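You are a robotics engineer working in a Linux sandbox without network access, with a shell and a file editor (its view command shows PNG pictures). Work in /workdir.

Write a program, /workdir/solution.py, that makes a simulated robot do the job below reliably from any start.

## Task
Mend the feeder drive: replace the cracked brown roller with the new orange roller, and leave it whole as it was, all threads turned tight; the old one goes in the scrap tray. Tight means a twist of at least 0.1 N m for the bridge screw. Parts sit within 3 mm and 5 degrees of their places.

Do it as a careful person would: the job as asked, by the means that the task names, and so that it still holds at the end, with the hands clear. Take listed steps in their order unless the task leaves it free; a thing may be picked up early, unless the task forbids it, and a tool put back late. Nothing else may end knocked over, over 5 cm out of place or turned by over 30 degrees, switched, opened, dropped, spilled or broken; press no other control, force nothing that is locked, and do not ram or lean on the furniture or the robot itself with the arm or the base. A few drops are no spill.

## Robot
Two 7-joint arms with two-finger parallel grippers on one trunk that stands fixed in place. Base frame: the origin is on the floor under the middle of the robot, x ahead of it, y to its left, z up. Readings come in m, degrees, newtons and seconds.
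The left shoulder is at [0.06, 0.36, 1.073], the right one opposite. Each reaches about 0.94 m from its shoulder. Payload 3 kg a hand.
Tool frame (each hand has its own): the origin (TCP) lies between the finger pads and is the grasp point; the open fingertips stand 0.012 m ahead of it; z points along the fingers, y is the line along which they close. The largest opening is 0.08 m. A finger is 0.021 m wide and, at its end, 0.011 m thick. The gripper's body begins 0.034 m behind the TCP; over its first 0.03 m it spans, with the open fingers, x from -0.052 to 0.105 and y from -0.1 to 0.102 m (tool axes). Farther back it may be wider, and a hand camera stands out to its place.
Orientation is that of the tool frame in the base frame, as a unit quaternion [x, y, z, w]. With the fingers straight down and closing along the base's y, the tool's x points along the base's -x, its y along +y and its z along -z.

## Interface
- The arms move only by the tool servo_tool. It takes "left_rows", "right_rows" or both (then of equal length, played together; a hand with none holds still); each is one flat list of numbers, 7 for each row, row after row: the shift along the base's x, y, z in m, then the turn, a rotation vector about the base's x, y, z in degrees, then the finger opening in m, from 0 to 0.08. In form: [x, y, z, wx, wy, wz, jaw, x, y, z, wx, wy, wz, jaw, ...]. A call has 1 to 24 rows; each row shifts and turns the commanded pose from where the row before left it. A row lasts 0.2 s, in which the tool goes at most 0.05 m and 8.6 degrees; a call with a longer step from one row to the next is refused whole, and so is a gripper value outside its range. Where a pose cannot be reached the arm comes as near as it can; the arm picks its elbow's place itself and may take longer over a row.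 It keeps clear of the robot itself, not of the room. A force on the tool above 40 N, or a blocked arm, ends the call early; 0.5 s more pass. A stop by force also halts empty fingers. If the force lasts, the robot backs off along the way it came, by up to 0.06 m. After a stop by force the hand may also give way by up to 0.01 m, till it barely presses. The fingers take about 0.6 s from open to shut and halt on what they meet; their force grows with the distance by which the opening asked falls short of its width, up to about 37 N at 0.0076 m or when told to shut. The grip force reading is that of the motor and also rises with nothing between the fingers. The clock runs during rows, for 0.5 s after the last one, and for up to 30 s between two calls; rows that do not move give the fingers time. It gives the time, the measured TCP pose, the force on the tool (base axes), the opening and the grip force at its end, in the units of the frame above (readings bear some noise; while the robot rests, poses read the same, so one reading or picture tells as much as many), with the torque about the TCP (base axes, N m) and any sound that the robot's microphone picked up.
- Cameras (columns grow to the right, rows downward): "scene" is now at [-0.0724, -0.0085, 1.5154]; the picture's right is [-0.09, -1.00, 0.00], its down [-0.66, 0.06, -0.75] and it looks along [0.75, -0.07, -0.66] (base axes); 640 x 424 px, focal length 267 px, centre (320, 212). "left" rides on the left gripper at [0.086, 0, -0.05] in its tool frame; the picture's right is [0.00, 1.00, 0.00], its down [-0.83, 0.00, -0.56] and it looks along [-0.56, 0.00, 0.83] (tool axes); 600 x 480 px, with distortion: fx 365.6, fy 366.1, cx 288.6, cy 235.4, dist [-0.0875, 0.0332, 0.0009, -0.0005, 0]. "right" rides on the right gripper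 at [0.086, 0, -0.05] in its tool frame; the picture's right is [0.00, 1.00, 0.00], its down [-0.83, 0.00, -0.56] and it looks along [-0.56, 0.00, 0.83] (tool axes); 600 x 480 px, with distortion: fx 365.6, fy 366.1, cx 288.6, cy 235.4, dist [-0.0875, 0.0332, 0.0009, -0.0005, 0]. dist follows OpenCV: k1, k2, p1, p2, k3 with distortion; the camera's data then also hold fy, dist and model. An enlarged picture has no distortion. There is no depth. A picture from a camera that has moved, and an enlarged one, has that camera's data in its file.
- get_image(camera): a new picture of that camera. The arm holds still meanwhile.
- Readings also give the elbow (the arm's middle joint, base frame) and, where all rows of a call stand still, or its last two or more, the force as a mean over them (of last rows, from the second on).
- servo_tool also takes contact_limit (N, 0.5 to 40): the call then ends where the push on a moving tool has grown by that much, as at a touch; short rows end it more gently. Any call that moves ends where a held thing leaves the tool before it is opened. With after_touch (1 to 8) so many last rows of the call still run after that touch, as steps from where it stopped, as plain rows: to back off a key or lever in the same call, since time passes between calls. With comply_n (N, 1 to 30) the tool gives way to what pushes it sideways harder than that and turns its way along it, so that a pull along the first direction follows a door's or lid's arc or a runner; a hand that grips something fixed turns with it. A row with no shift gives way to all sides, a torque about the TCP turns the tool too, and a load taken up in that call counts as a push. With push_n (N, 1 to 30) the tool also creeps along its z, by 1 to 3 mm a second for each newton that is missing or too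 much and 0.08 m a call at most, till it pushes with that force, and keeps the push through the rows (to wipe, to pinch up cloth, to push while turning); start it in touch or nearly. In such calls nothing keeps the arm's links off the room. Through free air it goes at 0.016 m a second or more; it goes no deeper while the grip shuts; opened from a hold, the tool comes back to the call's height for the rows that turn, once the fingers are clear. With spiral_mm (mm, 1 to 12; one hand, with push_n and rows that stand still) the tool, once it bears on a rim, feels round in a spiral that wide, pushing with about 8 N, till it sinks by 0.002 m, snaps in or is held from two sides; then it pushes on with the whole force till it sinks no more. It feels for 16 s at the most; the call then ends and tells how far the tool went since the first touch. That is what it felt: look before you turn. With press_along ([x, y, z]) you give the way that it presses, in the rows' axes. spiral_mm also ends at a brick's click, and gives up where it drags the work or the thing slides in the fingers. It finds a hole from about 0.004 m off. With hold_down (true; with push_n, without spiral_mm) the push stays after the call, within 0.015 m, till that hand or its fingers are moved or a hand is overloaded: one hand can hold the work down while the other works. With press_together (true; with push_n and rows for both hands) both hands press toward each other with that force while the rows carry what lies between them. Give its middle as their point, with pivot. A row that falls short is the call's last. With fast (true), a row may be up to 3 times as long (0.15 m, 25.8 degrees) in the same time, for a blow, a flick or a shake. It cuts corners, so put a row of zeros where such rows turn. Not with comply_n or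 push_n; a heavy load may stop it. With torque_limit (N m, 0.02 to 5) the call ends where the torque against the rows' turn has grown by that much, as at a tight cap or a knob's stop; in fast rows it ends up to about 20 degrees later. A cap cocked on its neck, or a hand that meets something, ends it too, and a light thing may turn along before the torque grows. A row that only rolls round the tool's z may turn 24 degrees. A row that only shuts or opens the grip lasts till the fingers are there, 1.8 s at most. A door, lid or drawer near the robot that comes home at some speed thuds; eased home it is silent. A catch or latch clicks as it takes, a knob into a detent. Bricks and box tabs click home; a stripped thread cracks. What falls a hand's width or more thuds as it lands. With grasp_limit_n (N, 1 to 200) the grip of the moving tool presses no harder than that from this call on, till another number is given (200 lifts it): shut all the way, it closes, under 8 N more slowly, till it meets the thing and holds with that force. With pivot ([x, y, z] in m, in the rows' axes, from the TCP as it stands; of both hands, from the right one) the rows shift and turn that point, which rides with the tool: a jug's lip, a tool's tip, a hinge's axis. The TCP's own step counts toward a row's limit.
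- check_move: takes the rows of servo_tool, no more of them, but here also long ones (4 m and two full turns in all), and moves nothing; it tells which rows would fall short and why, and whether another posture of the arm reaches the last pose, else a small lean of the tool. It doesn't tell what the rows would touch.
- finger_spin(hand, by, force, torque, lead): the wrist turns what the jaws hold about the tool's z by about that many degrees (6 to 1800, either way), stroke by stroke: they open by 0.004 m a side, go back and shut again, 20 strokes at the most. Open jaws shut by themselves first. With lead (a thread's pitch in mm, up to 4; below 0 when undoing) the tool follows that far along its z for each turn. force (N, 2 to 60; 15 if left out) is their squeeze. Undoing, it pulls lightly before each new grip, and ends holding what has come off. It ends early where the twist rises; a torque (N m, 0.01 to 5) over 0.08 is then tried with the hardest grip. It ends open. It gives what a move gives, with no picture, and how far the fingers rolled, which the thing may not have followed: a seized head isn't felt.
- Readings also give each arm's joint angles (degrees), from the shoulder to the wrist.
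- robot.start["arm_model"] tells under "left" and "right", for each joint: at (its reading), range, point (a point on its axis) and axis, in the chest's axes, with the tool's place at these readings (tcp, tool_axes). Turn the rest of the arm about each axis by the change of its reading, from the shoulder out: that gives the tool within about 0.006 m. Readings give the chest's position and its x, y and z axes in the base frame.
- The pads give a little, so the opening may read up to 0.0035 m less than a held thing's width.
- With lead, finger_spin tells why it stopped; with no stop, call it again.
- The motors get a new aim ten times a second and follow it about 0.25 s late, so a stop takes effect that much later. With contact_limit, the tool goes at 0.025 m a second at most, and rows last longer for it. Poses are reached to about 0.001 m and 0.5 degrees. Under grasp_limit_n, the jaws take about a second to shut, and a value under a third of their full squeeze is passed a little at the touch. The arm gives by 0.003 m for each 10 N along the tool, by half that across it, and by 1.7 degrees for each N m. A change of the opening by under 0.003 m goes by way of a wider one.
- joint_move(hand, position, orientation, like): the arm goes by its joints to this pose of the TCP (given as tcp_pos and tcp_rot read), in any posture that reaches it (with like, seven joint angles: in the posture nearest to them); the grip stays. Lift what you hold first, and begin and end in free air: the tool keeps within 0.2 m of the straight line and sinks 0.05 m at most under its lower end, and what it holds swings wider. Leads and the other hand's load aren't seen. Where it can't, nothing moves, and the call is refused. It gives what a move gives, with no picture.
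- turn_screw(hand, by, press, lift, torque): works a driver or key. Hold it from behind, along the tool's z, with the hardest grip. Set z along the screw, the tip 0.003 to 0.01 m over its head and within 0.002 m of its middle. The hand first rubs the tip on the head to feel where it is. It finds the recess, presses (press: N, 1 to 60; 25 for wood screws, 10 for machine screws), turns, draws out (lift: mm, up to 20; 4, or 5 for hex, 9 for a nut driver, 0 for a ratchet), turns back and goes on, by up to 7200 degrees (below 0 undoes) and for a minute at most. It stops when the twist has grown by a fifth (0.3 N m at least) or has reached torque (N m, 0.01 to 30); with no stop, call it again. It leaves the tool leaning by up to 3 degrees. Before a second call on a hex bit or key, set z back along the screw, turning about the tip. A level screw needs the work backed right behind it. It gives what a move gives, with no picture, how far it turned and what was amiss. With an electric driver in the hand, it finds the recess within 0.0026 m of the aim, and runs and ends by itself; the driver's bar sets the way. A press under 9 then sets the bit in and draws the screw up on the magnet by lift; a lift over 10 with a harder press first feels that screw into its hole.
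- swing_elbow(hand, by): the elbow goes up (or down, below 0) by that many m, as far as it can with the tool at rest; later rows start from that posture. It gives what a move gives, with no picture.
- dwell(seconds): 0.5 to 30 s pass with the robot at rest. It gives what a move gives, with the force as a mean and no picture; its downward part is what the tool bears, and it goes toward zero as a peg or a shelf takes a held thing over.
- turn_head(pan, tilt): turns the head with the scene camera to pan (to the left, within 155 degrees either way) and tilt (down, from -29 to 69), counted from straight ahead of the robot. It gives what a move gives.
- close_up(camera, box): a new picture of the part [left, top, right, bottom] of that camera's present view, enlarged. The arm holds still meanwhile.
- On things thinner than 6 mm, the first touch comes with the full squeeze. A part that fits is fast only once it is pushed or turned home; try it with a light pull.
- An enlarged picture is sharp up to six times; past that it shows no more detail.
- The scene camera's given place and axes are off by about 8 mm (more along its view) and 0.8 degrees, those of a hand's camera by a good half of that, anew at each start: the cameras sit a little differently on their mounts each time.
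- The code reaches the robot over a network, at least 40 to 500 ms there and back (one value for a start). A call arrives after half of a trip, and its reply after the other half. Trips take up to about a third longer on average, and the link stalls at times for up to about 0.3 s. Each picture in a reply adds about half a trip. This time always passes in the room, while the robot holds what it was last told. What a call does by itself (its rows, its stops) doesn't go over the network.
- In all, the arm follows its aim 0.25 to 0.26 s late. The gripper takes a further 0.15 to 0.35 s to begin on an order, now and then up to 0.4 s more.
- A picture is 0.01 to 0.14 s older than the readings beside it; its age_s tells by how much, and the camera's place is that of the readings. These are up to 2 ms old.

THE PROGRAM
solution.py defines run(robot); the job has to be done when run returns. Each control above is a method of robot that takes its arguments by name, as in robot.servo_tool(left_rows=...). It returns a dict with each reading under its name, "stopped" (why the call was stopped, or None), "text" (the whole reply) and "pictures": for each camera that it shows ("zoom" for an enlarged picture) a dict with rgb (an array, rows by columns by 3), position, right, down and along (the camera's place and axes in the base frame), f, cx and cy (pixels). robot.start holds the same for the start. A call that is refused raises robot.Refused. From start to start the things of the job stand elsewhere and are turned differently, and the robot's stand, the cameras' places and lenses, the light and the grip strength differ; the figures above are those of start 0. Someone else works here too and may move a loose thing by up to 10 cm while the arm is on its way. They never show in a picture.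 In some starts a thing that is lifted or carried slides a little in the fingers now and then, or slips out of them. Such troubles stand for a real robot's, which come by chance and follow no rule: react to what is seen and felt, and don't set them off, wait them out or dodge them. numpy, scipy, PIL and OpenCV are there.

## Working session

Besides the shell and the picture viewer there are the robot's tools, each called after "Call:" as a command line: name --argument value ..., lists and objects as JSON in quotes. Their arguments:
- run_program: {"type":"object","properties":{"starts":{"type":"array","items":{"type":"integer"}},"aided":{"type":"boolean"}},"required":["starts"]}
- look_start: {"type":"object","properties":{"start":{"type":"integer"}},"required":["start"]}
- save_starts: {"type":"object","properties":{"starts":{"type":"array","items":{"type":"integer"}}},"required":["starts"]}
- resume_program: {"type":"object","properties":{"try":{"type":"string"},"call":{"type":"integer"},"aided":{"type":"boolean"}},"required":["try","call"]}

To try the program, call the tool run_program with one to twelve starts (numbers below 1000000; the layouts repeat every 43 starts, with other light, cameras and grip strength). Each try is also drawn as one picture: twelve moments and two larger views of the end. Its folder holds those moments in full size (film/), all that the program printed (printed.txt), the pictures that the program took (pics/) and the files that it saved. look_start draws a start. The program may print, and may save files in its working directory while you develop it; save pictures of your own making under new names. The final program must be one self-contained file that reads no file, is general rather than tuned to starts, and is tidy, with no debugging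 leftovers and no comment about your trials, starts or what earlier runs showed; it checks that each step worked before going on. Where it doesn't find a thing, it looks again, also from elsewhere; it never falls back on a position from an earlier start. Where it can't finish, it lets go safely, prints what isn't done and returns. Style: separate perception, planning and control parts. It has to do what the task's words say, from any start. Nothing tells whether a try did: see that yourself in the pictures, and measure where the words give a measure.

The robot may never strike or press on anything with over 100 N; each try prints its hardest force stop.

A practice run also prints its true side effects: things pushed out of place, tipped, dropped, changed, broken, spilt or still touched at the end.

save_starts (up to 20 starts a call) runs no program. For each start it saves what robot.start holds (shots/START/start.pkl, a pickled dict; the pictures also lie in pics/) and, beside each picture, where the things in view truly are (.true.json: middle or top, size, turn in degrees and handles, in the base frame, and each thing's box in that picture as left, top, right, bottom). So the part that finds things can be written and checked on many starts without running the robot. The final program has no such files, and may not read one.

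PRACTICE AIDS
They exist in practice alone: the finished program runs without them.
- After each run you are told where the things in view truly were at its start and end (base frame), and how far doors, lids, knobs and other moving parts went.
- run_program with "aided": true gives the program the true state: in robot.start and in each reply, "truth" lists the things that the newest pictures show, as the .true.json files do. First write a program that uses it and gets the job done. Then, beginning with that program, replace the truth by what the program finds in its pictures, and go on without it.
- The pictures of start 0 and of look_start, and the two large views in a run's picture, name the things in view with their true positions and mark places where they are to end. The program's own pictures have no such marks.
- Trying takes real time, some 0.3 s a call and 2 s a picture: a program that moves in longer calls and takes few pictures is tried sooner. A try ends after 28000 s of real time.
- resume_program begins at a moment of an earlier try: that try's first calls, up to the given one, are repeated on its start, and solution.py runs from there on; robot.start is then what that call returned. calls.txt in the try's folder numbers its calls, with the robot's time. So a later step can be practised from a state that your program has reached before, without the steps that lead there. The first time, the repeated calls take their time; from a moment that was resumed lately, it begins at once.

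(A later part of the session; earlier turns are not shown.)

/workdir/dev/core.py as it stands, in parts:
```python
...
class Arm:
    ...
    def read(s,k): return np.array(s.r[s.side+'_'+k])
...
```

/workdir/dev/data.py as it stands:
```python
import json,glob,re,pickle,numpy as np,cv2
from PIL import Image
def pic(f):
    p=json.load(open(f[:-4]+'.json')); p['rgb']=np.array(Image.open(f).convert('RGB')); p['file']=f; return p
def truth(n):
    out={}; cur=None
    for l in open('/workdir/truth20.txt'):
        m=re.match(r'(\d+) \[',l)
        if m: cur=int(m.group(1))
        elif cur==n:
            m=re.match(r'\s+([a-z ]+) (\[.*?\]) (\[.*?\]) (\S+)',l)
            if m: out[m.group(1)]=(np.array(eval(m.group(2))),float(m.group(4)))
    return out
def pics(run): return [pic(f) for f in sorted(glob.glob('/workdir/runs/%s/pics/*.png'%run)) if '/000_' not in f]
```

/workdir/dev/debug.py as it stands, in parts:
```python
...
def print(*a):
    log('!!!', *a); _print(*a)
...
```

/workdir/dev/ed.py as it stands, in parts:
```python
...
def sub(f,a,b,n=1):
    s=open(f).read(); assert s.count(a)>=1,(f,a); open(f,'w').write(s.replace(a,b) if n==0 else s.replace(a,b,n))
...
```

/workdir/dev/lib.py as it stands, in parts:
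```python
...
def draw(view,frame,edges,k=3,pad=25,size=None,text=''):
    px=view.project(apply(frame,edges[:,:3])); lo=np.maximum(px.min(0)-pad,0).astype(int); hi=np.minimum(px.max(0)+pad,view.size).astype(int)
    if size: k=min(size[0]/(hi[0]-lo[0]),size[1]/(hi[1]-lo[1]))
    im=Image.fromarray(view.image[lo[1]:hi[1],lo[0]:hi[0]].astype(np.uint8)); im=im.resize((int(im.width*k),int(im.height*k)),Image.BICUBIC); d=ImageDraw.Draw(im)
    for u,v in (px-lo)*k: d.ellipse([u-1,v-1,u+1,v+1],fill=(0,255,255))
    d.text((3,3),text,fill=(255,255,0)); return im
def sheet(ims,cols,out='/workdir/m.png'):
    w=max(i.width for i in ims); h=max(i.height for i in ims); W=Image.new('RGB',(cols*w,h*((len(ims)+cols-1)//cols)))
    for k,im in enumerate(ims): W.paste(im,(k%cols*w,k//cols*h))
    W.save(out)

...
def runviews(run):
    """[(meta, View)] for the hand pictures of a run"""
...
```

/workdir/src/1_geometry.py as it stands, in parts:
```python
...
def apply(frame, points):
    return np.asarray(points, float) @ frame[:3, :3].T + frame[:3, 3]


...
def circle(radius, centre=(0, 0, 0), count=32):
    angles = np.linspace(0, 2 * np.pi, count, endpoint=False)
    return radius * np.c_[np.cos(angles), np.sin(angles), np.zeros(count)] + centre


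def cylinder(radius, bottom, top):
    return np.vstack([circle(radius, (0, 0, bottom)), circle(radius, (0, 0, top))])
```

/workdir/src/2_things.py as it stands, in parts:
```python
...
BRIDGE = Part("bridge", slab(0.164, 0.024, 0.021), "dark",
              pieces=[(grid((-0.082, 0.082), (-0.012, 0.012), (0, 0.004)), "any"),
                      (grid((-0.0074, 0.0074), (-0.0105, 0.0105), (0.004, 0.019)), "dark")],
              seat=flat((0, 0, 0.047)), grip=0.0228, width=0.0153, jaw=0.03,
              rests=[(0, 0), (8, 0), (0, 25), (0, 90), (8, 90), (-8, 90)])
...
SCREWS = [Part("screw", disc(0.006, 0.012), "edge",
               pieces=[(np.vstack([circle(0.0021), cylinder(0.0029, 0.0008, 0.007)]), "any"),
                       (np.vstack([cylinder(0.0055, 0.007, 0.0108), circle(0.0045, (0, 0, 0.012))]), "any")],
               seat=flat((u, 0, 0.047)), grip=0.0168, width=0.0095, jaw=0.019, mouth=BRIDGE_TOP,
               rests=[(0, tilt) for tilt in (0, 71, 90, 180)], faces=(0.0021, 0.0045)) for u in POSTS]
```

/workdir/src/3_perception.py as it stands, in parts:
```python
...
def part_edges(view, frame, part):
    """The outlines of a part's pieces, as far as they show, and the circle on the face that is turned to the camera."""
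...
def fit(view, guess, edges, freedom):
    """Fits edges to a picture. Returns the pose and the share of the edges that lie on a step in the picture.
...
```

```bash
cd /workdir && cat src/6_job.py; cat dev/debug.py dev/b.sh dev/lib.py
```

```text
# ======================================================================================================================
# The job
# ======================================================================================================================

class Job:
    """The steps. Each starts from what is known to be done, so that it can be tried again after a setback."""

    def __init__(self, robot):
        self.robot = robot
        self.layout = Layout()
        self.places, self.stack = self.layout.places, self.layout.stack
        self.left, self.right = (Hand(robot, side, self.layout) for side in ("left", "right"))
        self.head_error = np.zeros(3)
        self.head_view = None
        self.home = None  # where the drive stood before it was pulled near
        self.threaded = set(SCREWS)
        self.tight = set()
        self.holster = None  # the hand's pose when it took the screwdriver
        self.hole = None

    def steps(self):
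        return [("look over the bench", self.look_over_bench),
                ("bring the drive within reach", self.pull_drive_near),
                ("take out the first screw", lambda: self.take_out(SCREWS[0])),
                ("take out the second screw", lambda: self.take_out(SCREWS[1])),
                ("take off the bridge", lambda: self.take_off(BRIDGE)),
                ("take off the spacer", lambda: self.take_off(SPACER)),
                ("take off the cracked roller", lambda: self.take_off(OLD_ROLLER)),
                ("put the cracked roller in the scrap tray", self.scrap_old_roller),
                ("put on the new roller", lambda: self.put_on(NEW_ROLLER)),
                ("put on the spacer", lambda: self.put_on(SPACER)),
                ("put on the bridge", lambda: self.put_on(BRIDGE)),
                ("put in the first screw", lambda: self.put_in(SCREWS[0])),
                ("put in the second screw", lambda: self.put_in(SCREWS[1])),
                ("tighten the screws", self.tighten_screws),
                ("put the screwdriver back", self.return_driver),
                ("put the drive back in its place", lambda: self.slide_drive(self.home))]

    def run(self):
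        undone = []
        for name, step in self.steps():
            if undone or not self.attempt(name, step):
                undone.append(name)
        self.leave()
        print("Not done: " + "; ".join(undone) if undone else "The feeder drive is mended.")

    def attempt(self, name, step):
        for setbacks in range(5):
            try:
                if setbacks:
                    self.recover()
                step()
                return True
            except (Setback, self.robot.Refused) as setback:
                print(f"Trying to {name}: {setback}")
        return False

    def recover(self):
        for hand in (self.left, self.right):
            self.withdraw(hand)

    def withdraw(self, hand):
        """Takes a hand up and away from the work, and lays down a part that it holds."""
        hand.aim = hand.measured
        if hand.load is None:
            hand.grip(hand.jaw or min(0.08, max(hand.gap + 0.01, 0.019)))
        if hand.height < 0.3:
            hand.move(raised(hand.aim, 0.09 if hand.load is DRIVER else 0.05), 0.01)
        if isinstance(hand.load, Part):
            self.lay_down(hand)

    def leave(self):
        for action in (lambda: self.withdraw(self.left), lambda: self.withdraw(self.right), self.return_driver,
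                       self.left.park, self.right.park):
            try:
                action()
            except (Setback, self.robot.Refused) as setback:
                print(f"While leaving: {setback}")

    # ---- Finding things

    @property
    def drive(self):
        return self.places[DRIVE]

    def overviews(self):
        """Views of the bench: from the head, then from the hands held high."""
        self.left.park()
        self.right.park()
        if self.head_view is None:
            self.robot.turn_head(pan=-4, tilt=44)
            self.head_view = View(self.robot.get_image(camera="scene")["pictures"]["scene"])
        corners = self.head_view.project(grid((0.55, 1.05), (-0.55, 0.42), BENCH))
        box = np.clip([corners.min(axis=0) - 10, corners.max(axis=0) + 10], 0, self.head_view.size)
        view = View(self.robot.close_up(camera="scene", box=box.ravel().tolist())["pictures"]["zoom"])
        view.frame[:3, 3] -= self.head_error
        yield view
        for hand, y in ((self.right, -0.35), (self.right, -0.05), (self.left, 0.25)):
            hand.travel(upright((0.55, y, 1.12), 0))
            view = hand.look()
            hand.park()
            yield view

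    def survey(self, things):
        missing = list(things)
        for count, view in enumerate(self.overviews()):
            for thing in list(missing):
                found = spot(view, thing)
                if found is not None:
                    self.places[thing] = found
                    missing.remove(thing)
            if count == 0 and self.places:
                self.layout.clutter = clutter(view, self.places)
            if not missing:
                return
        raise Setback("can't see the " + " or the ".join(thing.name for thing in missing))

    def look_over_bench(self):
        self.survey([DRIVE, TRAY, DRIVER, NEW_ROLLER])
        seen = self.drive
        self.calibrate()
        error = (seen - self.drive)[:3, 3] * (1, 1, 0)
        if norm(error) < 0.045:
            self.head_error += error
        self.survey([TRAY, DRIVER, NEW_ROLLER])

    def calibrate(self):
        """Sets the right camera's tilt on the hand by the drive, which stands level, and its place by the pads."""
        hand, ups = self.right, []
        hand.travel(self.drive @ upright((0, -0.05, 0.25), 90), 0.06)
        self.places[DRIVE] = need(spot(hand.look(), DRIVE, around(self.drive, 0.13)), "the drive isn't where it was")
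        for yaw in (75, 105):
            tools = [self.drive @ upright((0, -0.042, z), yaw) for z in (0.145, 0.17, 0.2)]
            hand.travel(need(self.layout.roomiest("right", tools, hand.jaw), "the drive is out of reach"))
            picture = hand.picture()
            view = hand.view_of(picture)
            in_camera = inv(view.frame) @ need(find_drive(view, self.drive, True, 1.2), "the drive isn't where it was")
            ups.append((in_camera[:3, 2], hand.aim[2, :3]))
            up_in_camera, up_in_tool = np.mean(ups, axis=0)
            hand.mount[:3, :3] = align(hand.mount[:3, :3] @ up_in_camera, up_in_tool) @ hand.mount[:3, :3]
            hand.register(picture)
            self.places[DRIVE] = levelled(hand.aim @ hand.mount @ in_camera)

    def sight_drive(self, tool, jaw=None):
        """Takes the right hand to a pose given in the drive's frame, and from there measures where the drive is."""
        for _ in range(3):
            before = self.drive
            self.right.travel(need(leaned("right", before @ tool), "the drive is out of reach"), jaw)
            view = self.right.look()
            self.places[DRIVE] = levelled(need(find_drive(view, before, BRIDGE in self.stack), "lost sight of the drive"))
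            if norm((self.drive - before)[:3, 3]) < 0.01 and abs(yaw_of(inv(before) @ self.drive)) < 4:
                return view
        raise Setback("the drive doesn't stay put")

    # ---- Sliding the drive by the bridge's knob

    def pull_drive_near(self):
        self.home = self.drive if self.home is None else self.home
        self.slide_drive(self.layout.work_place())

    def slide_drive(self, goal):
        hand, knob = self.right, BRIDGE.seat @ grasp_of(BRIDGE)
        for _ in range(3):
            if norm((goal - self.drive)[:2, 3]) < 0.008:
                return
            self.sight_drive(raised(knob, 0.05), BRIDGE.jaw)
            shift = pose((goal - self.drive)[:3, 3] * (1, 1, 0))
            ends = [need(leaned("right", tool), "the drive is out of reach")
                    for tool in (self.drive @ knob, shift @ self.drive @ knob)]
            tool = pose(ends[0][:3, 3], max(ends, key=lean_of)[:3, :3])
            hand.move(raised(tool, 0.025))
            hand.descend(tool, BRIDGE)
            hand.pinch("knob", BRIDGE.width)
            hand.move(raised(hand.aim, 0.003), rest=0)
            hand.feel(shift @ hand.aim, 20)
            hand.move(raised(hand.aim, -0.003), rest=0)
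            self.places[DRIVE] = pose(hand.aim[:3, 3] - tool[:3, 3]) @ self.drive
            hand.grip(BRIDGE.jaw)
            self.sight_drive(raised(knob, 0.05))
        raise Setback("the drive won't slide")

    # ---- Turning the screws with the fingers

    def straddle(self, screw, roll):
        """Puts the open fingers round a screw's head, just over the bridge, the wrist rolled so far from its middle."""
        hand = self.right
        self.sight_drive(upright((0, 0, 0.115), 90), screw.jaw)
        hand.move(upright(apply(self.drive @ screw.seat, (0, 0, 0.038)), hand.yaw))
        hand.roll(hand.roll_to_middle + roll)
        hand.move(raised(hand.aim, -0.01), rest=0)
        touched = hand.feel(raised(hand.aim, -0.017), 3, 0.0015)
        if not touched or hand.aim[2, 3] - self.drive[2, 3] > BRIDGE_TOP + 0.016:
            raise Setback("the fingers don't get round the screw")
        hand.move(raised(hand.aim, 0.0004), rest=0)

    def screw_holds(self):
        """Pulls lightly at the screw in the fingers."""
        hand = self.right
        hand.play([hand.row()] * 3)
        resting = hand.reading("wrist_force")[2]
        hand.move(raised(hand.aim, 0.002), rest=4)
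        pull = resting - hand.reading("wrist_force")[2]
        hand.move(raised(hand.aim, -0.002), rest=0)
        return pull > 2.5

    def swing_back(self, screw, start):
        """Lets go of a screw and takes the fingers back to where a stroke starts, clear of the bridge."""
        hand = self.right
        hand.grip(screw.jaw)
        hand.arrive([hand.row((0, 0, 0.003))] + hand.rows_to_roll(hand_yaw("right", start) - hand.yaw) +
                    [hand.row((start - raised(hand.aim, 0.003))[:3, 3]), hand.row()], start)

    def leave_screw(self, screw):
        hand = self.right
        hand.grip(screw.jaw)
        hand.move(raised(hand.aim, 0.03), rest=0)
        hand.roll(hand_yaw("right", self.drive @ grasp_of(screw)) - hand.yaw)

    def undo(self, screw):
        hand = self.right
        self.straddle(screw, -STROKE / 2)
        start = hand.aim
        for strokes in range(1, 11):
            hand.pinch(screw.name, screw.width)
            hand.roll(STROKE, LEAD)
            if strokes >= 6 and not self.screw_holds():
                self.threaded.discard(screw)
                return self.leave_screw(screw)
            self.swing_back(screw, start)
        raise Setback("it doesn't come out")

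    def run_in(self, screw):
        hand, turned = self.right, 0
        self.straddle(screw, STROKE / 2)
        start = raised(hand.aim, LEAD / 2)
        for _ in range(14):
            self.swing_back(screw, start)
            hand.pinch(screw.name, screw.width)
            hand.play(hand.rows_to_roll(-STROKE, -LEAD), torque_limit=0.11)
            stroke = hand_yaw("right", start) - hand.yaw
            turned += stroke
            if turned > 1900 or (turned > 1200 and stroke < 100):
                break
        holds = self.screw_holds()
        self.leave_screw(screw)
        if not holds:
            raise Setback("it doesn't take its thread")
        self.threaded.add(screw)

    def take_out(self, screw):
        if screw in self.threaded:
            self.undo(screw)
        self.take_off(screw)

    def put_in(self, screw):
        self.put_on(screw)
        self.run_in(screw)

    # ---- Moving the parts

    def take_off(self, part):
        hand, grasp = self.right, part.seat @ grasp_of(part)
        if part in self.stack:
            self.sight_drive(at_height(grasp, 0.115 if BRIDGE in self.stack else 0.09), part.jaw)
            hand.move(raised(self.drive @ grasp, 0.03), rest=0)
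            hand.descend(self.drive @ grasp, part)
            hand.pinch(part.name, part.width)
            held = inv(hand.aim) @ self.drive @ part.seat
            if hand.feel(raised(hand.aim, 0.004), 7):
                self.threaded |= {part} & set(SCREWS)
                raise Setback(f"the {part.name} doesn't lift")
            hand.load, hand.held = part, held
            self.stack.remove(part)
            hand.feel(raised(hand.aim, part.mouth - part.seat[2, 3] + 0.004), 10)
            self.lay_down(hand)

    def lay_down(self, hand):
        """Lays the held part on a free spot; the cracked roller where the left hand can take it over."""
        part, grasp = hand.load, grasp_of(hand.load)
        yaws = hand.yaw + np.array([0, 30, -30, 60, -60, 90, -90])
        shape = hand_shape(part.jaw + 0.01) + footprint(part, inv(grasp))
        zone = shared if part is OLD_ROLLER else lambda points: ~shared(points + (0, 0.03, 0))
        spot_tool = need(self.layout.free_spot(shape, at_height(hand.aim, BENCH + part.grip), yaws, zone), "no room on the bench")
        place = spot_tool @ inv(grasp)
        tool = place @ inv(hand.held)
        hand.travel(raised(tool, 0.012))
        hand.feel(raised(tool, -0.004), 5, 0.003)
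        hand.release(part.jaw)
        self.places[part] = place
        hand.move(raised(hand.aim, 0.04), rest=0)

    def pick_up(self, hand, part):
        jaw = part.jaw + 0.01
        for _ in range(3):
            before = self.places[part]
            tool = need(self.layout.grasp(hand.side, part, part.grip, jaw), f"the {part.name} is out of reach")
            hand.travel(raised(tool, 0.05), jaw)
            place = self.places[part] = need(find_lying(hand.look(), part, before), f"the {part.name} isn't where it was")
            turned = wrap(yaw_of(place) - yaw_of(before), period=180) if part is BRIDGE else 0
            if norm((place - before)[:3, 3]) < 0.012 and abs(turned) < 8:
                break
        else:
            raise Setback(f"the {part.name} doesn't stay put")
        tool = pose(apply(place, (0, 0, part.grip)), turn("z", turned) @ tool[:3, :3])
        hand.move(raised(tool, 0.025), rest=0)
        hand.descend(tool, part)
        hand.pinch(part.name, part.width)
        hand.load, hand.held = part, inv(hand.aim) @ flat(self.places.pop(part)[:3, 3], hand.yaw - 90)
        hand.move(raised(hand.aim, 0.012), 0.01, rest=0)

    def put_on(self, part):
        hand = self.right
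        if part in self.stack:
            return
        self.pick_up(hand, part)
        if lean_of(hand.held) > 4:
            self.lay_down(hand)
            self.pick_up(hand, part)
        over_pin, hover = part.mouth - part.seat[2, 3], 0.022 if part is BRIDGE else 0.012
        view = self.sight_drive(raised(part.seat, over_pin + hover) @ inv(hand.held))
        hand.held = need(fit_held(view, part, hand.aim, hand.held), f"the {part.name} has shifted in the fingers")
        if lean_of(hand.held) > 8:
            raise Setback(f"the {part.name} has tipped in the fingers")
        seated = self.drive @ part.seat @ inv(hand.held)
        hand.move(raised(seated, over_pin + 0.004), 0.01)
        hand.feel(raised(seated, -0.004), 10, 0.003, comply_n=3)
        if hand.aim[2, 3] - seated[2, 3] > 0.003:
            hand.play([hand.row()] * 2, push_n=10, spiral_mm=4)
        if hand.aim[2, 3] - seated[2, 3] > 0.003:
            raise Setback(f"the {part.name} doesn't go on its pin")
        hand.release(part.jaw)
        self.stack.append(part)
        hand.move(raised(hand.aim, 0.04), 0.01, rest=0)

    def scrap_old_roller(self):
        hand = self.left
        self.right.park()
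        self.pick_up(hand, OLD_ROLLER)
        for height in (0.12, 0.05):
            tool = need(self.layout.grasp("left", TRAY, height, OLD_ROLLER.jaw), "the tray is out of reach")
            hand.travel(tool)
            if height > 0.1:
                self.places[TRAY] = need(spot(hand.look(), TRAY, around(self.places[TRAY], 0.13)), "the tray isn't where it was")
        hand.feel(at_height(tool, BENCH + OLD_ROLLER.grip), 4)
        hand.release(OLD_ROLLER.jaw)
        hand.travel(raised(tool, 0.05))
        scrapped = holds_roller(hand.look(), self.places[TRAY])
        hand.park()
        if not scrapped:
            self.places[OLD_ROLLER] = self.places[TRAY]
            raise Setback("the cracked roller isn't in the tray")

    # ---- The screwdriver

    def take_driver(self):
        hand = self.right
        for _ in range(2):
            tool = need(self.layout.grasp("right", DRIVER, DRIVER_GRIP, 0.06), "the screwdriver is out of reach")
            hand.travel(raised(tool, 0.06), 0.06)
            view = hand.look()
            guess = need(spot(view, DRIVER, around(self.places[DRIVER], 0.04)), "the screwdriver isn't where it was")
            before, self.places[DRIVER] = self.places[DRIVER], need(fit_cap(view, guess), "can't make out the screwdriver")
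            if norm((self.places[DRIVER] - before)[:3, 3]) < 0.01:
                break
        tool[:3, 3] = apply(self.places[DRIVER], (0, 0, DRIVER_GRIP))
        hand.move(raised(tool, 0.045), rest=0)
        hand.descend(tool, DRIVER)
        hand.pinch(DRIVER.name, 0.0295)
        self.holster = hand.aim
        self.places[HOLDER] = self.places.pop(DRIVER)
        hand.load, hand.held = DRIVER, pose((0, 0, DRIVER_GRIP - 0.003))
        hand.feel(raised(hand.aim, 0.09), 15, comply_n=3)

    def measure_tip(self):
        """Finds the tip in the tool's frame: its direction from the camera, its depth by a touch on the bare bench."""
        hand = self.right
        length = hand.held[2, 3]
        bare = [(x, 0, length, 0.012) for x in (0, -0.02, -0.04)] + hand_shape(0.03)
        tool = need(self.layout.free_spot(bare, at_height(hand.aim, BENCH + length), (0,)), "no room on the bench")
        hand.travel(raised(tool, 0.015))
        guess = apply(hand.aim, hand.held[:3, 3])
        view = hand.look_closely(guess)
        ray = hand.aim[:3, :3].T @ view.ray(need(tip_pixel(view, guess), "can't see the screwdriver's tip"))
        if not hand.feel(raised(tool, -0.008), 3, 0.002):
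            raise Setback("the screwdriver's tip doesn't reach the bench")
        camera = hand.mount[:3, 3]
        hand.held = pose(camera + ray * (hand.height - camera[2]) / ray[2])
        if self.hole is None:
            self.hole = apply(self.holster, hand.held[:3, 3] * (DRIVER_GRIP - HOLDER_TOP) / hand.height)
        hand.move(raised(hand.aim, 0.02), rest=0)
        return hand.held[:3, 3]

    def tighten_screws(self):
        for screw in SCREWS:
            for _ in range(5):
                if screw not in self.tight:
                    self.tighten(screw)
            if screw not in self.tight:
                raise Setback("a screw doesn't get tight")

    def tighten(self, screw):
        """One stroke: the tip drops into the recess as it turns, and goes on in small steps till the twist is there."""
        hand, u, pressing = self.right, screw.seat[0, 3], {"push_n": 10, "hold_down": True}
        if hand.load is not DRIVER:
            self.take_driver()
        tip = self.measure_tip()
        self.sight_drive(axis_upright(tip, (u, 0, 0.075), 110))
        hand.move(axis_upright(tip, apply(self.drive, (u, 0, HEAD_TOP + 0.008)), 130))
        hand.move(raised(hand.aim, -0.005), rest=2)
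        hand.play([hand.row()] * 6, **pressing)
        hand.play(hand.rows_to_roll(-110, step=8), torque_limit=0.2, **pressing)
        for _ in range(10):
            hand.play(hand.rows_to_roll(-6) + [hand.row()] * 3, **pressing)
            if hand.reading("moment")[2] > TWIST:
                self.tight.add(screw)
                break
        hand.play(hand.rows_to_roll(3) + [hand.row()] * 2, **pressing)
        if hand.feel(raised(hand.aim, 0.015), 16, 0.005):
            raise Setback("the screwdriver sticks in the screw")

    def return_driver(self):
        hand = self.right
        if hand.load is not DRIVER:
            return
        tip, yaw = self.measure_tip(), hand_yaw("right", self.holster)
        hand.travel(axis_upright(tip, self.hole + (0, 0, 0.02), yaw))
        bottom = axis_upright(tip, (*self.hole[:2], BENCH - 0.002), yaw)
        hand.feel(bottom, 8, comply_n=2)
        if hand.aim[2, 3] - bottom[2, 3] > 0.04:
            hand.play([hand.row()] * 2, push_n=8, spiral_mm=8)
        if hand.aim[2, 3] - bottom[2, 3] > 0.015:
            raise Setback("the screwdriver doesn't go into its holder")
        hand.release(0.06)
        self.places[DRIVER] = self.places.pop(HOLDER)
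        hand.move(raised(hand.aim, 0.06), rest=0)


def run(robot):
    Job(robot).run()


# ---- development only
import pickle, sys, traceback
np.set_printoptions(precision=4, suppress=True, linewidth=170)
_LOG = open('log.txt', 'w')
_print = print
def log(*a):
    _LOG.write(' '.join(str(x) for x in a) + '\n'); _LOG.flush()
def print(*a):
    log('!!!', *a); _print(*a)
def _who():
    return '.'.join([f.name for f in traceback.extract_stack()[:-2] if (f.name in vars(Job) and f.name not in ('run','attempt')) or f.name in ('travel','feel','grip','roll','move')][-3:])
_state = {'n': 0, 'truth': {}, 'job': None}
def _truth(r):
    for t in r.get('truth') or []:
        if 'centre' in t: _state['truth'].setdefault(t['name'], []); 
    return '; '.join('%s %s %s/%s' % (t['name'].split()[-1][:6] + t['name'][0], np.round(np.array(t['centre']) * 1e3).astype(int).tolist(), t.get('yaw'), t.get('tilt')) for t in r.get('truth') or [] if 'centre' in t and not any(k in t['name'] for k in ('leaflet', 'sprocket', 'radio')))
class _Spy:
    def __init__(s, robot): s._r = robot; s.start = robot.start; s.Refused = robot.Refused
    def __getattr__(s, name):
        def call(**k):
            r = getattr(s._r, name)(**k); _state['n'] += 1
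            side = 'left' if 'left_rows' in k or k.get('camera') == 'left' else 'right'
            extra = [l for l in r['text'].split('\n') if not l.startswith(('left_', 'right_', 'chest', 'head', 't:', 'left joints', 'right joints', 'truth', 'stops so far', 'picture'))]
            if name == 'servo_tool':
                M = pose(r[side + '_tcp_pos'], Rotation.from_quat(r[side + '_tcp_rot']).as_matrix())
                log(_state['n'], side[0], _who(), 't%.0f' % r['t'], np.round(M[:3, 3] * 1e3, 1), 'y%.0f/%.1f' % (hand_yaw(side, M), tilt_of(M)), 'F', r[side + '_wrist_force'], 'Mz', r[side + '_moment'][2], 'g', r[side + '_finger_gap'], ' | '.join(extra).replace("; the commanded pose now lies on the row's line, as far along as the tool got", '').replace('the force on the tool changed by as much as was asked', 'touch'))
                if 'push_n' in k or 'torque_limit' in k: log('      T:', _truth(r))
            else:
                log(_state['n'], name, k.get('camera'), _who()); log('      T:', _truth(r))
                j = _state['job']
                if j and k.get('camera') in ('left', 'right'):
                    h = getattr(j, side); _state.setdefault('meta', {})[_state['n']] = dict(aim=h.aim.copy(), mount=h.mount.copy(), gap=h.gap, measured=h.measured, who=_who(), held=h.held, load=h.load and h.load.name, places={t.name + ('2' if t is SCREWS[1] else ''): f for t, f in j.places.items()}, stack=[p.name for p in j.stack], truth=r.get('truth'))
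                    pickle.dump(_state['meta'], open('meta.pkl', 'wb'))
            return r
        return call
_fit, _search = fit, search
def fit(view, guess, edges, freedom):
    T, q = _fit(view, guess, edges, freedom)
    if sys._getframe(1).f_code.co_name not in ('fit_pads', '<listcomp>') and sys._getframe(2).f_code.co_name != 'fit_pads': log('      fit', sys._getframe(2 if sys._getframe(1).f_code.co_name == 'best_fit' else 1).f_code.co_name, np.round(T[:3, 3] * 1e3, 1), 'y%.1f/%.1f q%.2f' % (yaw_of(T), tilt_of(T), q), 'd', np.round((inv(guess) @ T)[:3, 3] * 1e3, 1))
    return T, q
_register = Hand.register
def register(self, picture):
    _register(self, picture); log('      mount', self.side, np.round(self.mount[:3, 3] * 1e3, 1), np.round(Rotation.from_matrix(self.mount[:3, :3]).as_euler('xyz', degrees=True), 2))
Hand.register = register
def search(view, clues, *a, **k):
    T, q = _search(view, clues, *a, **k); log('      search', clues[0][0], np.round(T[:3, 3] * 1e3), 'y%.0f q%.2f' % (yaw_of(T), q)); return T, q
_THINGS = {t.name: t for t in globals().values() if isinstance(t, Thing)}
class _P(pickle.Pickler):
    def persistent_id(s, o): return o.name if isinstance(o, Thing) else '#robot' if isinstance(o, _Spy) else None
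class _U(pickle.Unpickler):
    def persistent_load(s, k): return _state['robot'] if k == '#robot' else _THINGS[k]
    def find_class(s, m, n): return globals()[n] if n in ('Job', 'Hand', 'Layout', 'View') else super().find_class(m, n)
_attempt = Job.attempt
def attempt(self, name, step):
    log('=====', _state['n'], name); return _attempt(self, name, step)
Job.attempt = attempt
def run(robot):
    _state['robot'] = robot = _Spy(robot); _state['job'] = job = Job(robot); job.run()
_free = Layout.free_spot
def free_spot(self, *a, **k):
    np.save('clutter.npy', self.clutter); return _free(self, *a, **k)
Layout.free_spot = free_spot
#!/bin/bash
cd /workdir; cat src/[1-6]_*.py > solution.py; [ "$1" = final ] || cat dev/debug.py $1 >> solution.py; python3 -m py_compile solution.py && wc -l solution.py
import sys,glob; sys.path.insert(0,'/workdir/dev')
import data, pickle
from PIL import Image,ImageDraw
for f in sorted(glob.glob('/workdir/src/[1-6]_*.py')): exec(compile(open(f).read(),f,'exec'))
np.set_printoptions(precision=4,suppress=True,linewidth=170)
def draw(view,frame,edges,k=3,pad=25,size=None,text=''):
    px=view.project(apply(frame,edges[:,:3])); lo=np.maximum(px.min(0)-pad,0).astype(int); hi=np.minimum(px.max(0)+pad,view.size).astype(int)
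    if size: k=min(size[0]/(hi[0]-lo[0]),size[1]/(hi[1]-lo[1]))
    im=Image.fromarray(view.image[lo[1]:hi[1],lo[0]:hi[0]].astype(np.uint8)); im=im.resize((int(im.width*k),int(im.height*k)),Image.BICUBIC); d=ImageDraw.Draw(im)
    for u,v in (px-lo)*k: d.ellipse([u-1,v-1,u+1,v+1],fill=(0,255,255))
    d.text((3,3),text,fill=(255,255,0)); return im
def sheet(ims,cols,out='/workdir/m.png'):
    w=max(i.width for i in ims); h=max(i.height for i in ims); W=Image.new('RGB',(cols*w,h*((len(ims)+cols-1)//cols)))
    for k,im in enumerate(ims): W.paste(im,(k%cols*w,k//cols*h))
    W.save(out)

MOUNT=pose([.086,0,-.05],Rotation.from_matrix(np.array([[0,1,0],[-.8272,0,-.5619],[-.5619,0,.8272]]).T).as_matrix())
def handview(p,gap=.08):
    v=View(p)
    if '_right' in p['file'] or '_left' in p['file']: v.mask_fingers(v.frame@inv(MOUNT),gap)
    return v
def runviews(run):
    """[(meta, View)] for the hand pictures of a run"""
    import json
    meta=pickle.load(open(f'/workdir/runs/{run}/meta.pkl','rb'))
    files=[f for f in sorted(glob.glob(f'/workdir/runs/{run}/pics/*.png')) if '/000_' not in f and ('_right' in f or '_left' in f or ('_zoom' in f and data.pic(f)['position'][2]<1.35))]
    out=[]
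    for (n,m),f in zip(sorted(meta.items()),files):
        aim=pose((m['aim'][:3,3]),m['measured'][:3,:3]); v=View(data.pic(f),aim@m['mount']); v.file=f
        if '_zoom' not in f: v.mask_fingers(aim,m['gap'])
        m['n']=n; m['aim']=aim; out.append((m,v))
    return out
THINGS={t.name:t for t in list(globals().values()) if isinstance(t,Thing)}; THINGS['screw']=SCREWS[0]; THINGS['screw2']=SCREWS[1]
def layout_of(run,which=-1):
    meta=pickle.load(open(f'/workdir/runs/{run}/meta.pkl','rb')); ms=[meta[k] for k in sorted(meta)]
    zs=[f for f in sorted(glob.glob(f'/workdir/runs/{run}/pics/*zoom.png'))]
    L=Layout(); L.places.update({THINGS[k]:v for k,v in ms[which]['places'].items()})
    import os
    if os.path.exists(f'/workdir/runs/{run}/clutter.npy'): L.clutter=np.load(f'/workdir/runs/{run}/clutter.npy')
    else:
        v=View(data.pic(zs[1])); P={THINGS[k]:v_ for k,v_ in ms[3]['places'].items()}; P[DRIVE]=ms[2]['places']['feeder drive']
        v.frame[:3,3]-=(spot(v,DRIVE)-P[DRIVE])[:3,3]*(1,1,0); L.clutter=clutter(v,P)
    return L
def topmap(L,text='',k=2):
    H=L.clutter; im=np.full(H.shape+(3,),200,np.uint8); im[H==NO_BENCH]=60; im[H==LOW]=(120,120,220); im[H==TALL]=(40,40,160)
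    im[(overreach('right',CELLS)>0)&(H==0)]=150; im[(abs(overreach('left',CELLS)-.05)<.003)]=(0,160,0)
    for t,f in L.places.items(): im[cells_of(apply(f,t.top))]=(220,60,30)
    im=Image.fromarray(im[::-1,::-1]).resize((H.shape[1]*k,H.shape[0]*k),0); ImageDraw.Draw(im).text((3,3),text,fill=(255,255,0)); return im
```

```bash
cd /workdir && cat dev/ed.py dev/L.sh dev/T.sh dev/S.py dev/t17.py dev/t21.py dev/data.py; ls runs | tail -30; cat dev/e2.py dev/e3.py
```

```text
G,T,V,P,C,J=['/workdir/src/'+f for f in ('1_geometry.py','2_things.py','3_perception.py','4_planning.py','5_control.py','6_job.py')]
def sub(f,a,b,n=1):
    s=open(f).read(); assert s.count(a)>=1,(f,a); open(f,'w').write(s.replace(a,b) if n==0 else s.replace(a,b,n))
def between(f,a,b,new):
    s=open(f).read(); i=s.index(a); j=s.index(b,i) if b else len(s); open(f,'w').write(s[:i]+new+s[j:])
#!/bin/bash
# L.sh run [from] [to] : log lines between two call numbers
f=$(ls -d /workdir/runs/$1* | tail -1)/log.txt
awk -v a=${2:-0} -v b=${3:-99999} -v T=${T:-0} '/^[0-9]+ /{n=$1} n>=a && n<=b && (T || !/^ +T:/)' $f | cut -c1-${W:-210}
#!/bin/bash
# T.sh run from to pattern : log with the truth of things that match
T=1 W=3000 /workdir/dev/L.sh $1 $2 $3 | python3 -c "
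import sys,re
last=None
for l in sys.stdin:
    l=l.rstrip()
    if l.strip().startswith('T:'):
        l='; '.join(x.strip() for x in l.split('T:')[1].split(';') if re.search('$4',x))
        if l and l!=last: print('      T',l)
        last=l
    else: print(l.replace('; the commanded pose is now the measured one','').replace('approached as far as the arm can: ','')[:${W:-230}])"
# summary of a run
import sys,glob,re
for d in sorted(glob.glob('/workdir/runs/%s*'%sys.argv[1]),key=lambda d:int(d.split('start')[1])):
    L=open(d+'/log.txt').read().split('\n'); n=0; out=[]
    for l in L:
        m=re.match(r'(\d+) ',l)
        if m: n=int(m.group(1))
        if l.startswith('!!!') and 'mended' not in l: out.append('%d:%s'%(n,l[4:].replace('Trying to ','')))
        if '40 N' in l: out.append('%d:40N'%n)
    print(d.split('_')[-1],*out,sep='\n   ' if len(out)>1 else ' ')
exec(open('/workdir/dev/lib.py').read())
P={p.name:p for p in (BRIDGE,SPACER,OLD_ROLLER,NEW_ROLLER)}; TN={'bridge':'steel bridge','spacer':'brass spacer','cracked roller':'cracked brown roller','new roller':'new orange roller'}
for run in sorted(glob.glob('/workdir/runs/%s*'%sys.argv[1])):
  out=[]
  for m,v in runviews(run.split('/')[-1]):
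    if m['who'].endswith('pick_up'):
        name=min((n for n in P if n in m['places']),key=lambda n:norm(m['places'][n][:2,3]-m['aim'][:2,3])); part=P[name]; g=m['places'][name]
        yaws=range(-180,0,3) if part is BRIDGE else (0,)
        T,q=search(v,clues_for(part),around(g,.12),yaws,BENCH,.002 if part in(BRIDGE,SPACER) else .003)
        F,q2=fit(v,T,part_edges(v,T,part),(0.008, 0.008, 0.0003, 1e-3, 1e-3, 3 if part is BRIDGE else 1e-3))
        t=[t for t in m['truth'] or [] if t['name']==TN[name]]
        out.append('%s %.2f/%.2f %s'%(name[:3],q,q2,np.round((F[:2,3]-t[0]['centre'][:2])*1e3,1) if t else np.round((F-g)[:2,3]*1e3)))
  print(run[-7:],' | '.join(out))
exec(open('/workdir/dev/lib.py').read())
ims=[]; seen=set(); S=SCREWS[0]
for s in (12,5,2,3):
    for m,v in runviews('042_start%d'%s):
        if '_zoom' not in v.file: continue
        t=min([t for t in m['truth'] if 'bridge screw' in t['name']],key=lambda t:t['centre'][2])
        key=(s,t['tilt'],round(hand_yaw('right',m['aim'])/40))
        if key in seen or len(ims)>=8 or not v.sees(np.array([t['centre']]),30)[0]: continue
        seen.add(key)
        F=pose(t['centre'],turn('x',t['tilt']))@pose((0,0,-.006))
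        F,q=fit(v,F,part_edges(v,F,S),(.004,.004,.004,1e-3,1e-3,1e-3))
        ims.append(draw(v,F,part_edges(v,F,S),pad=20,size=(300,300),text='%d t%s q%.2f %s'%(s,t['tilt'],q,np.round((apply(F,(0,0,.006))-t['centre'])*1e3,1))))
sheet(ims,4); print(len(ims))
import json,glob,re,pickle,numpy as np,cv2
from PIL import Image
def pic(f):
    p=json.load(open(f[:-4]+'.json')); p['rgb']=np.array(Image.open(f).convert('RGB')); p['file']=f; return p
def truth(n):
    out={}; cur=None
    for l in open('/workdir/truth20.txt'):
        m=re.match(r'(\d+) \[',l)
        if m: cur=int(m.group(1))
        elif cur==n:
            m=re.match(r'\s+([a-z ]+) (\[.*?\]) (\[.*?\]) (\S+)',l)
            if m: out[m.group(1)]=(np.array(eval(m.group(2))),float(m.group(4)))
    return out
def pics(run): return [pic(f) for f in sorted(glob.glob('/workdir/runs/%s/pics/*.png'%run)) if '/000_' not in f]
039_start11
039_start12
039_start13
039_start14
039_start15
039_start16
039_start17
039_start18
039_start19
039_start8
040_start0
040_start1
040_start11
040_start2
040_start3
040_start4
040_start5
040_start6
040_start7
040_start9
041_start0
041_start1
041_start10
041_start13
041_start16
041_start8
042_start12
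042_start2
042_start3
042_start5

# emulated drops, to see how things land
import zlib
_rng = np.random.default_rng(0)
_drop = {'left': None}
_play = Hand.play
def play(self, rows, **o):
    if self.load is not None and _drop['left'] is not None:
        rows = [np.array(r) for r in rows]
        for k, r in enumerate(rows):
            _drop['left'] -= norm(r[:3])
            if _drop['left'] < 0:
                rows = rows[:k + 4]
                for q in rows[max(0, k - 1):]: q[6] = self.gap + 0.006
                _drop['left'] = None; lost = self.load; self.load = None; self.jaw = self.gap + 0.006
                _play(self, rows); raise Setback('dropped ' + lost.name)
    return _play(self, rows, **o)
Hand.play = play
def _shots(job, name, key):
    hand = job.right
    hand.grip(0.08); hand.move(raised(hand.aim, 0.06))
    hand.travel(job.drive @ upright((0.01, -0.04, 0.24), 90)); hand.look()
    r = job.robot._r.dwell(seconds=0.5)
    T = [t for t in _state['meta'][_state['n']]['truth'] if 'centre' in t and any(k in t['name'] for k in key)]
    print(name, '; '.join('%s %s t%s' % (t['name'][-5:], np.round(apply(inv(job.drive), t['centre']) * 1e3).astype(int).tolist(), t['tilt']) for t in T))
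    for t in T:
        for yaw in (0, 70):
            tool = leaned('right', upright((*t['centre'][:2], 0.84), yaw))
            if tool is not None and t['centre'][2] > 0.7:
                try: hand.travel(tool); hand.look()
                except Setback as e: log(e)
def _try(job, name, key, span, f):
    _drop['left'] = _rng.uniform(*span); d = _drop['left']
    try: f()
    except Setback as e:
        if 'dropped' in str(e): return _shots(job, '%s@%.0f' % (name, d * 1e3), key)
        log(name, e); job.withdraw(job.right)
    _drop['left'] = None
def steps(self):
    global _rng
    _rng = np.random.default_rng(zlib.crc32(self.robot.start['pictures']['scene']['rgb'].tobytes()))
    def drops():
        _try(self, 'B', ['bridge'], (0.012, 0.15), lambda: self.take_off(BRIDGE))
        _try(self, 'S', ['spacer'], (0.02, 0.13), lambda: self.take_off(SPACER))
        _try(self, 'O', ['cracked'], (0.04, 0.15), lambda: self.take_off(OLD_ROLLER))
        _try(self, 'D', ['driver'], (0.1, 0.5), lambda: self.tighten(0.07))
    return [("look", self.look_over_bench), ("pull", self.pull_drive_near), ("undo", lambda: [self.undo_screw(u) for u in SCREWS if u in self.threaded]), ("drops", drops)]
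Job.steps = steps

# pictures of loose screws; how far the hand can lean
import zlib
def _tr(job, near):
    job.right.look()
    T = [t for t in _state['meta'][_state['n']]['truth'] if t['name'] == 'bridge screw' and t['centre'][2] < 0.78]
    return min(T, key=lambda t: norm(np.array(t['centre'][:2]) - near[:2])) if T else None
def steps(self):
    rng = np.random.default_rng(zlib.crc32(self.robot.start['pictures']['scene']['rgb'].tobytes()))
    hand, S = self.right, SCREWS[0]
    def shots():
        home = self.places[S][:3, 3].copy(); p = home
        for k in range(7):
            hand.travel(upright((*p[:2], 0.9), 0), 0.03)
            t = _tr(self, p)
            if t is None: break
            p = np.array(t['centre']); log('SCREW', k, np.round((p - home) * 1e3), t['tilt'])
            for yaw in (-20, 70):
                tool = leaned('right', upright((*p[:2], 0.807), yaw))
                hand.travel(tool); hand.look(); hand.look_closely(p)
            hand.move(upright((*p[:2], 0.775), rng.uniform(-30, 150))); hand.feel(at_height(hand.aim, 0.7535), 4); hand.grip(0)
            hand.move(raised(hand.aim, 0.03)); hand.move(upright((*home[:2], 0.755 + rng.uniform(0.012, 0.06)), hand.yaw)); hand.grip(0.03)
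        if rng.uniform() < 2:
            for lean in (45, 52, 58, 64, -24, -32, -40):
                tool = upright((0.66, -0.45, 0.79), 0) @ pose(rotation=turn('y', -lean))
                hand.move(raised(tool, 0.03)); hand.feel(raised(tool, -0.045), 4)
                low = np.min(apply(hand.aim, grid((-0.0105, 0.0105), 0, 0.012))[:, 2])
                log('LEAN', lean, 'corner over bench %.1f' % ((low - BENCH) * 1e3), 'x side z', hand.aim[2, 0]); hand.move(raised(hand.aim, 0.05))
    return [("look", self.look_over_bench), ("pull", self.pull_drive_near), ("undo", lambda: self.take_out(S)), ("shots", shots)]
Job.steps = steps
```

View /workdir/start0/pics/000_scene.png

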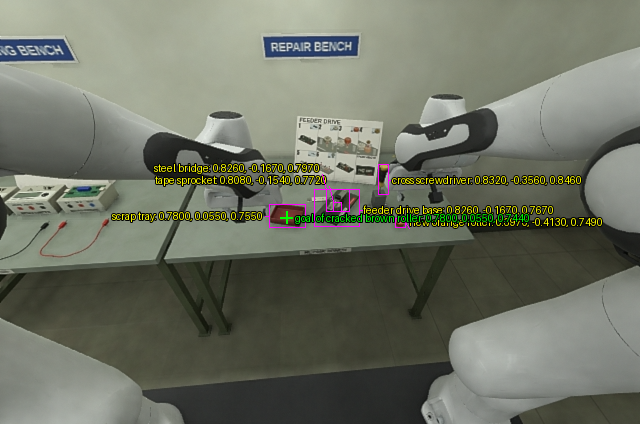

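```bash
cd /workdir && cat > /tmp/p.py <<'EOF'
exec(open('/workdir/dev/ed.py').read())
sub(T,'cylinder(0.0029, 0.0008, 0.007)','cylinder(0.0029, 0.0008, 0.008)')
sub(T,'cylinder(0.0055, 0.007, 0.0108), circle(0.0045, (0, 0, 0.012))','cylinder(0.0055, 0.008, 0.011), circle(0.0044, (0, 0, 0.012))')
sub(T,'faces=(0.0021, 0.0045)','faces=(0.0021, 0.0044)')
EOF
python3 /tmp/p.py; sed -i 's/len(ims)>=8/len(ims)>=12/' dev/t21.py; python3 dev/t21.py; python3 dev/t17.py 039
```

```text
12
start10 cra 0.97/0.62 [ 0.9 -0.6] | new 0.93/0.98 [-0.8 -0.4] | new 0.96/0.91 [-0.  -0.8] | spa 1.06/0.89 [-0.5  0.5] | bri 1.20/0.75 [-2.5  1.7]
start11 cra 0.96/0.78 [-0.2  2.7] | new 0.94/0.99 [-1.7 -1.5] | spa 1.07/0.85 [-0.7 -0. ] | bri 1.23/0.76 [-0.9 -4.7]
start12 cra 0.97/0.87 [-1.5  1.9] | new 0.93/0.90 [ 0.1 -1.1] | spa 1.05/0.87 [-0.3 -0.9] | bri 1.19/0.83 [-3.2 -1.4]
start13 
start14 cra 0.96/0.64 [-0.1  1.8] | new 0.95/0.95 [ 0.2 -2.3] | spa 1.04/0.88 [-1.4 -1.8] | bri 1.16/0.81 [-3.5 -0.2]
start15 cra 0.97/0.85 [ 1. -0.] | new 0.93/0.89 [0.6 0.4] | spa 1.06/0.88 [-0.1 -0.4] | bri 1.17/0.52 [ 0.4 -0.2]
start16 cra 0.94/0.63 [-0.1 -1.1] | new 0.96/0.97 [-0.6  0.4] | new 0.97/1.00 [-1.   0.1] | new 0.94/0.97 [-1.   1.2] | new 0.95/0.98 [-1.4  1.4] | new 0.93/0.98 [-0.3 -0. ] | new 0.96/0.99 [-0.3  0.3] | spa 1.05/0.87 [-0.5 -1. ] | spa 1.06/0.84 [-0.3 -0.7]
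start17 cra 0.95/0.52 [ 0.6 -0.2] | new 0.90/0.96 [-1.6 -0.2] | new 0.93/0.98 [-1.5 -0.1] | spa 1.07/0.86 [-0.  -0.4] | bri 1.23/0.81 [-1.4 -3.6]
start18 cra 0.96/0.66 [-1.2 -0.3] | new 0.95/0.98 [-0.9 -2. ] | spa 1.06/0.88 [-0.5 -0.3] | bri 1.23/0.82 [-0.3 -4.2]
start19 cra 0.89/0.77 [-0.8  0.7] | cra 0.96/0.77 [-1.4  0.4] | new 0.93/0.99 [-0.6 -1. ] | spa 1.04/0.90 [-0.2  1.2] | bri 1.21/0.60 [-3.3 -0.3]
_start8 cra 0.95/0.95 [-0.4 -0.2] | new 0.94/0.90 [1.3 0.5] | new 0.94/0.93 [-0.2  1.3] | spa 1.05/0.86 [0.2 1. ] | bri 1.23/0.77 [-0.  -1.4]
```

View /workdir/m.png

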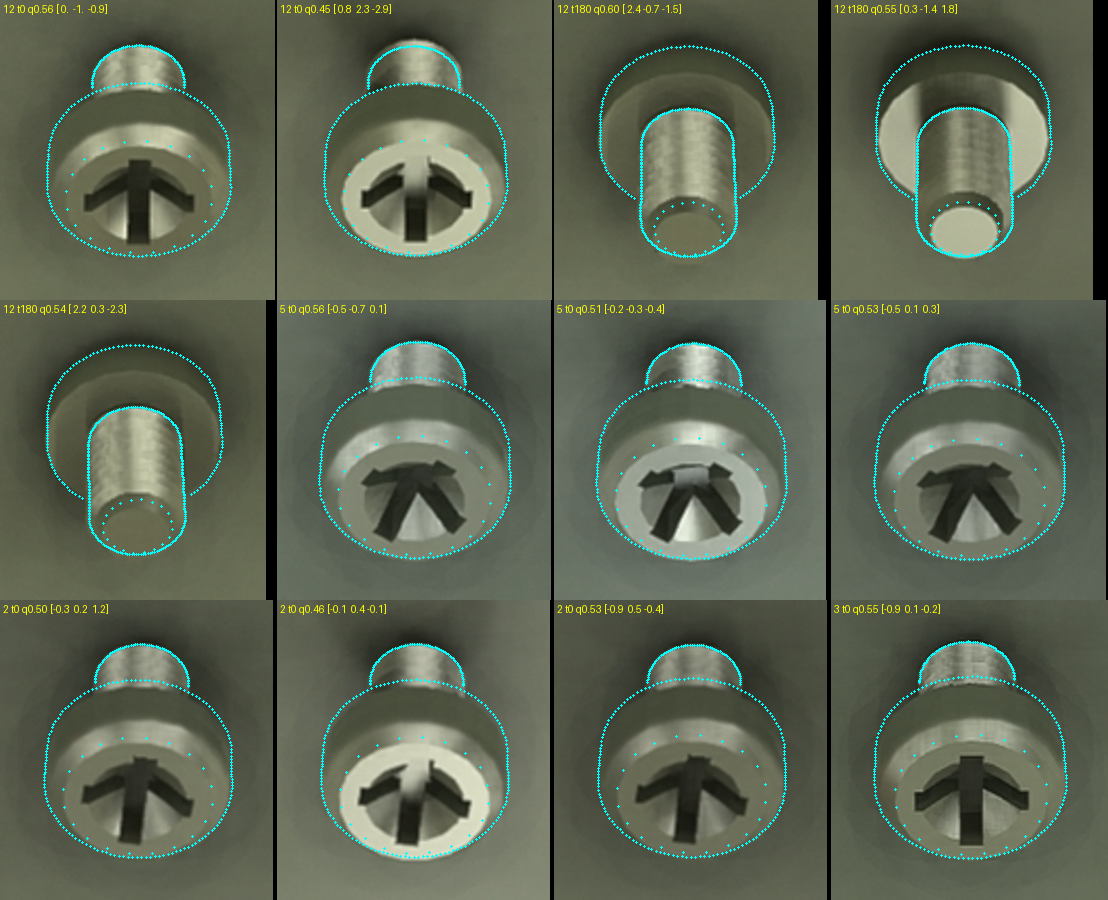

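```bash
cd /workdir && grep -n "def part_edges" -A22 dev/src_039/3_perception.py; grep -n "def knob_edges" -A8 dev/src_039/3_perception.py; cat > dev/t23.py <<'EOF'
exec(open('/workdir/dev/lib.py').read())
ims=[]
for run in sorted(glob.glob('/workdir/runs/039*')):
  for m,v in runviews(run.split('/')[-1]):
    if m['who'].endswith('pick_up') and 'bridge' in m['places'] and norm(m['places']['bridge'][:2,3]-m['aim'][:2,3])<.02:
        g=m['places']['bridge']; part=BRIDGE
        F,q2=fit(v,g,part_edges(v,g,part),(0.008, 0.008, 0.0003, 1e-3, 1e-3, 3))
        t=[t for t in m['truth'] or [] if t['name']=='steel bridge']
        print(run[-7:],'%.2f'%q2,np.round(apply(inv(F),t[0]['centre'])*1e3,1),np.round((inv(F)@g)[:3,3]*1e3,1),t[0].get('size'),t[0]['tilt'])
        ims.append(draw(v,F,part_edges(v,F,part),size=(600,200)))
sheet(ims[:6],2)
EOF
python3 dev/t23.py
```

```text
186:def part_edges(view, frame, part):
187-    if part is not BRIDGE:
188-        return np.vstack([outline(view, frame, cylinder(part.radius - 0.0002, 0.0003, part.height - 0.0003), part.colour),
189-                          loop(circle(part.core, (0, 0, part.height), 20), "any")])
190-    face = loop(rectangle((-0.082, 0.082), (-0.012, 0.012), 0.004), "any", 0.003)
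191-    face[~averted(view, frame, face), 6:] = TINTS["light"]
192-    return np.vstack([face[np.abs(face[:, 0]) > 0.015], knob_edges(view, frame)])
193-
194-
195-def pad_edges(gap):
196-    """The outer edges of the two finger pads, in the tool's frame."""
197-    edges = []
198-    for side in (1, -1):
199-        sides = [((0.0086, 0.0027, 0.01084), (0.0086, 0.0077, 0.01084)), ((0.0086, 0.0094, 0.0095), (0.0087, 0.0094, -0.0035)),
200-                 ((0.0073, 0.008, -0.0048), (-0.0067, 0.008, -0.0048)), ((-0.0081, 0.0067, -0.0048), (-0.0081, 0.0033, -0.0048))]
201-        for ends in sides:
202-            ends = (np.array(ends) + (0, gap / 2, 0)) * (1, side, 1)
203-            edges.append(edge(*ends[::-side], "dark", 0.0013))
204-    return np.vstack(edges)
205-
206-
207-def in_picture(view, frame, edges):
208-    """The edges' pixels and their outward normals."""
182:def knob_edges(view, frame):
183-    return outline(view, frame, grid((-0.0074, 0.0074), (-0.0105, 0.0105), (0.004, 0.019)), "dark", 0.001)
184-
185-
186-def part_edges(view, frame, part):
187-    if part is not BRIDGE:
188-        return np.vstack([outline(view, frame, cylinder(part.radius - 0.0002, 0.0003, part.height - 0.0003), part.colour),
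189-                          loop(circle(part.core, (0, 0, part.height), 20), "any")])
190-    face = loop(rectangle((-0.082, 0.082), (-0.012, 0.012), 0.004), "any", 0.003)
start10 0.75 [0.2 3.1 5.5] [-1.1  3.4 -4.5] [0.164, 0.024, 0.021] 0
start11 0.76 [0.9 4.7 5.4] [ 0.9  4.7 -4.6] [0.164, 0.024, 0.021] 0
start12 0.83 [0.4 3.5 4.7] [-0.1  2.6 -5.3] [0.164, 0.024, 0.021] 0
start14 0.81 [-0.2  3.5  5.3] [-0.2  3.5 -4.7] [0.164, 0.024, 0.021] 0
start15 0.52 [-0.3 -0.2  7.5] [-1.7 -0.6 -2.5] [0.164, 0.024, 0.021] 0
start17 0.81 [-0.6  3.8  5.1] [-1.4  3.3 -4.9] [0.164, 0.024, 0.021] 0
start18 0.82 [0.2 4.2 5.3] [ 0.2  3.2 -4.7] [0.164, 0.024, 0.021] 0
start19 0.60 [-0.3  3.3  7.4] [-2.3  2.3 -2.6] [0.164, 0.024, 0.021] 0
_start8 0.77 [-0.7  1.2  5.6] [-1.7  2.9 -4.4] [0.164, 0.024, 0.021] 0
```

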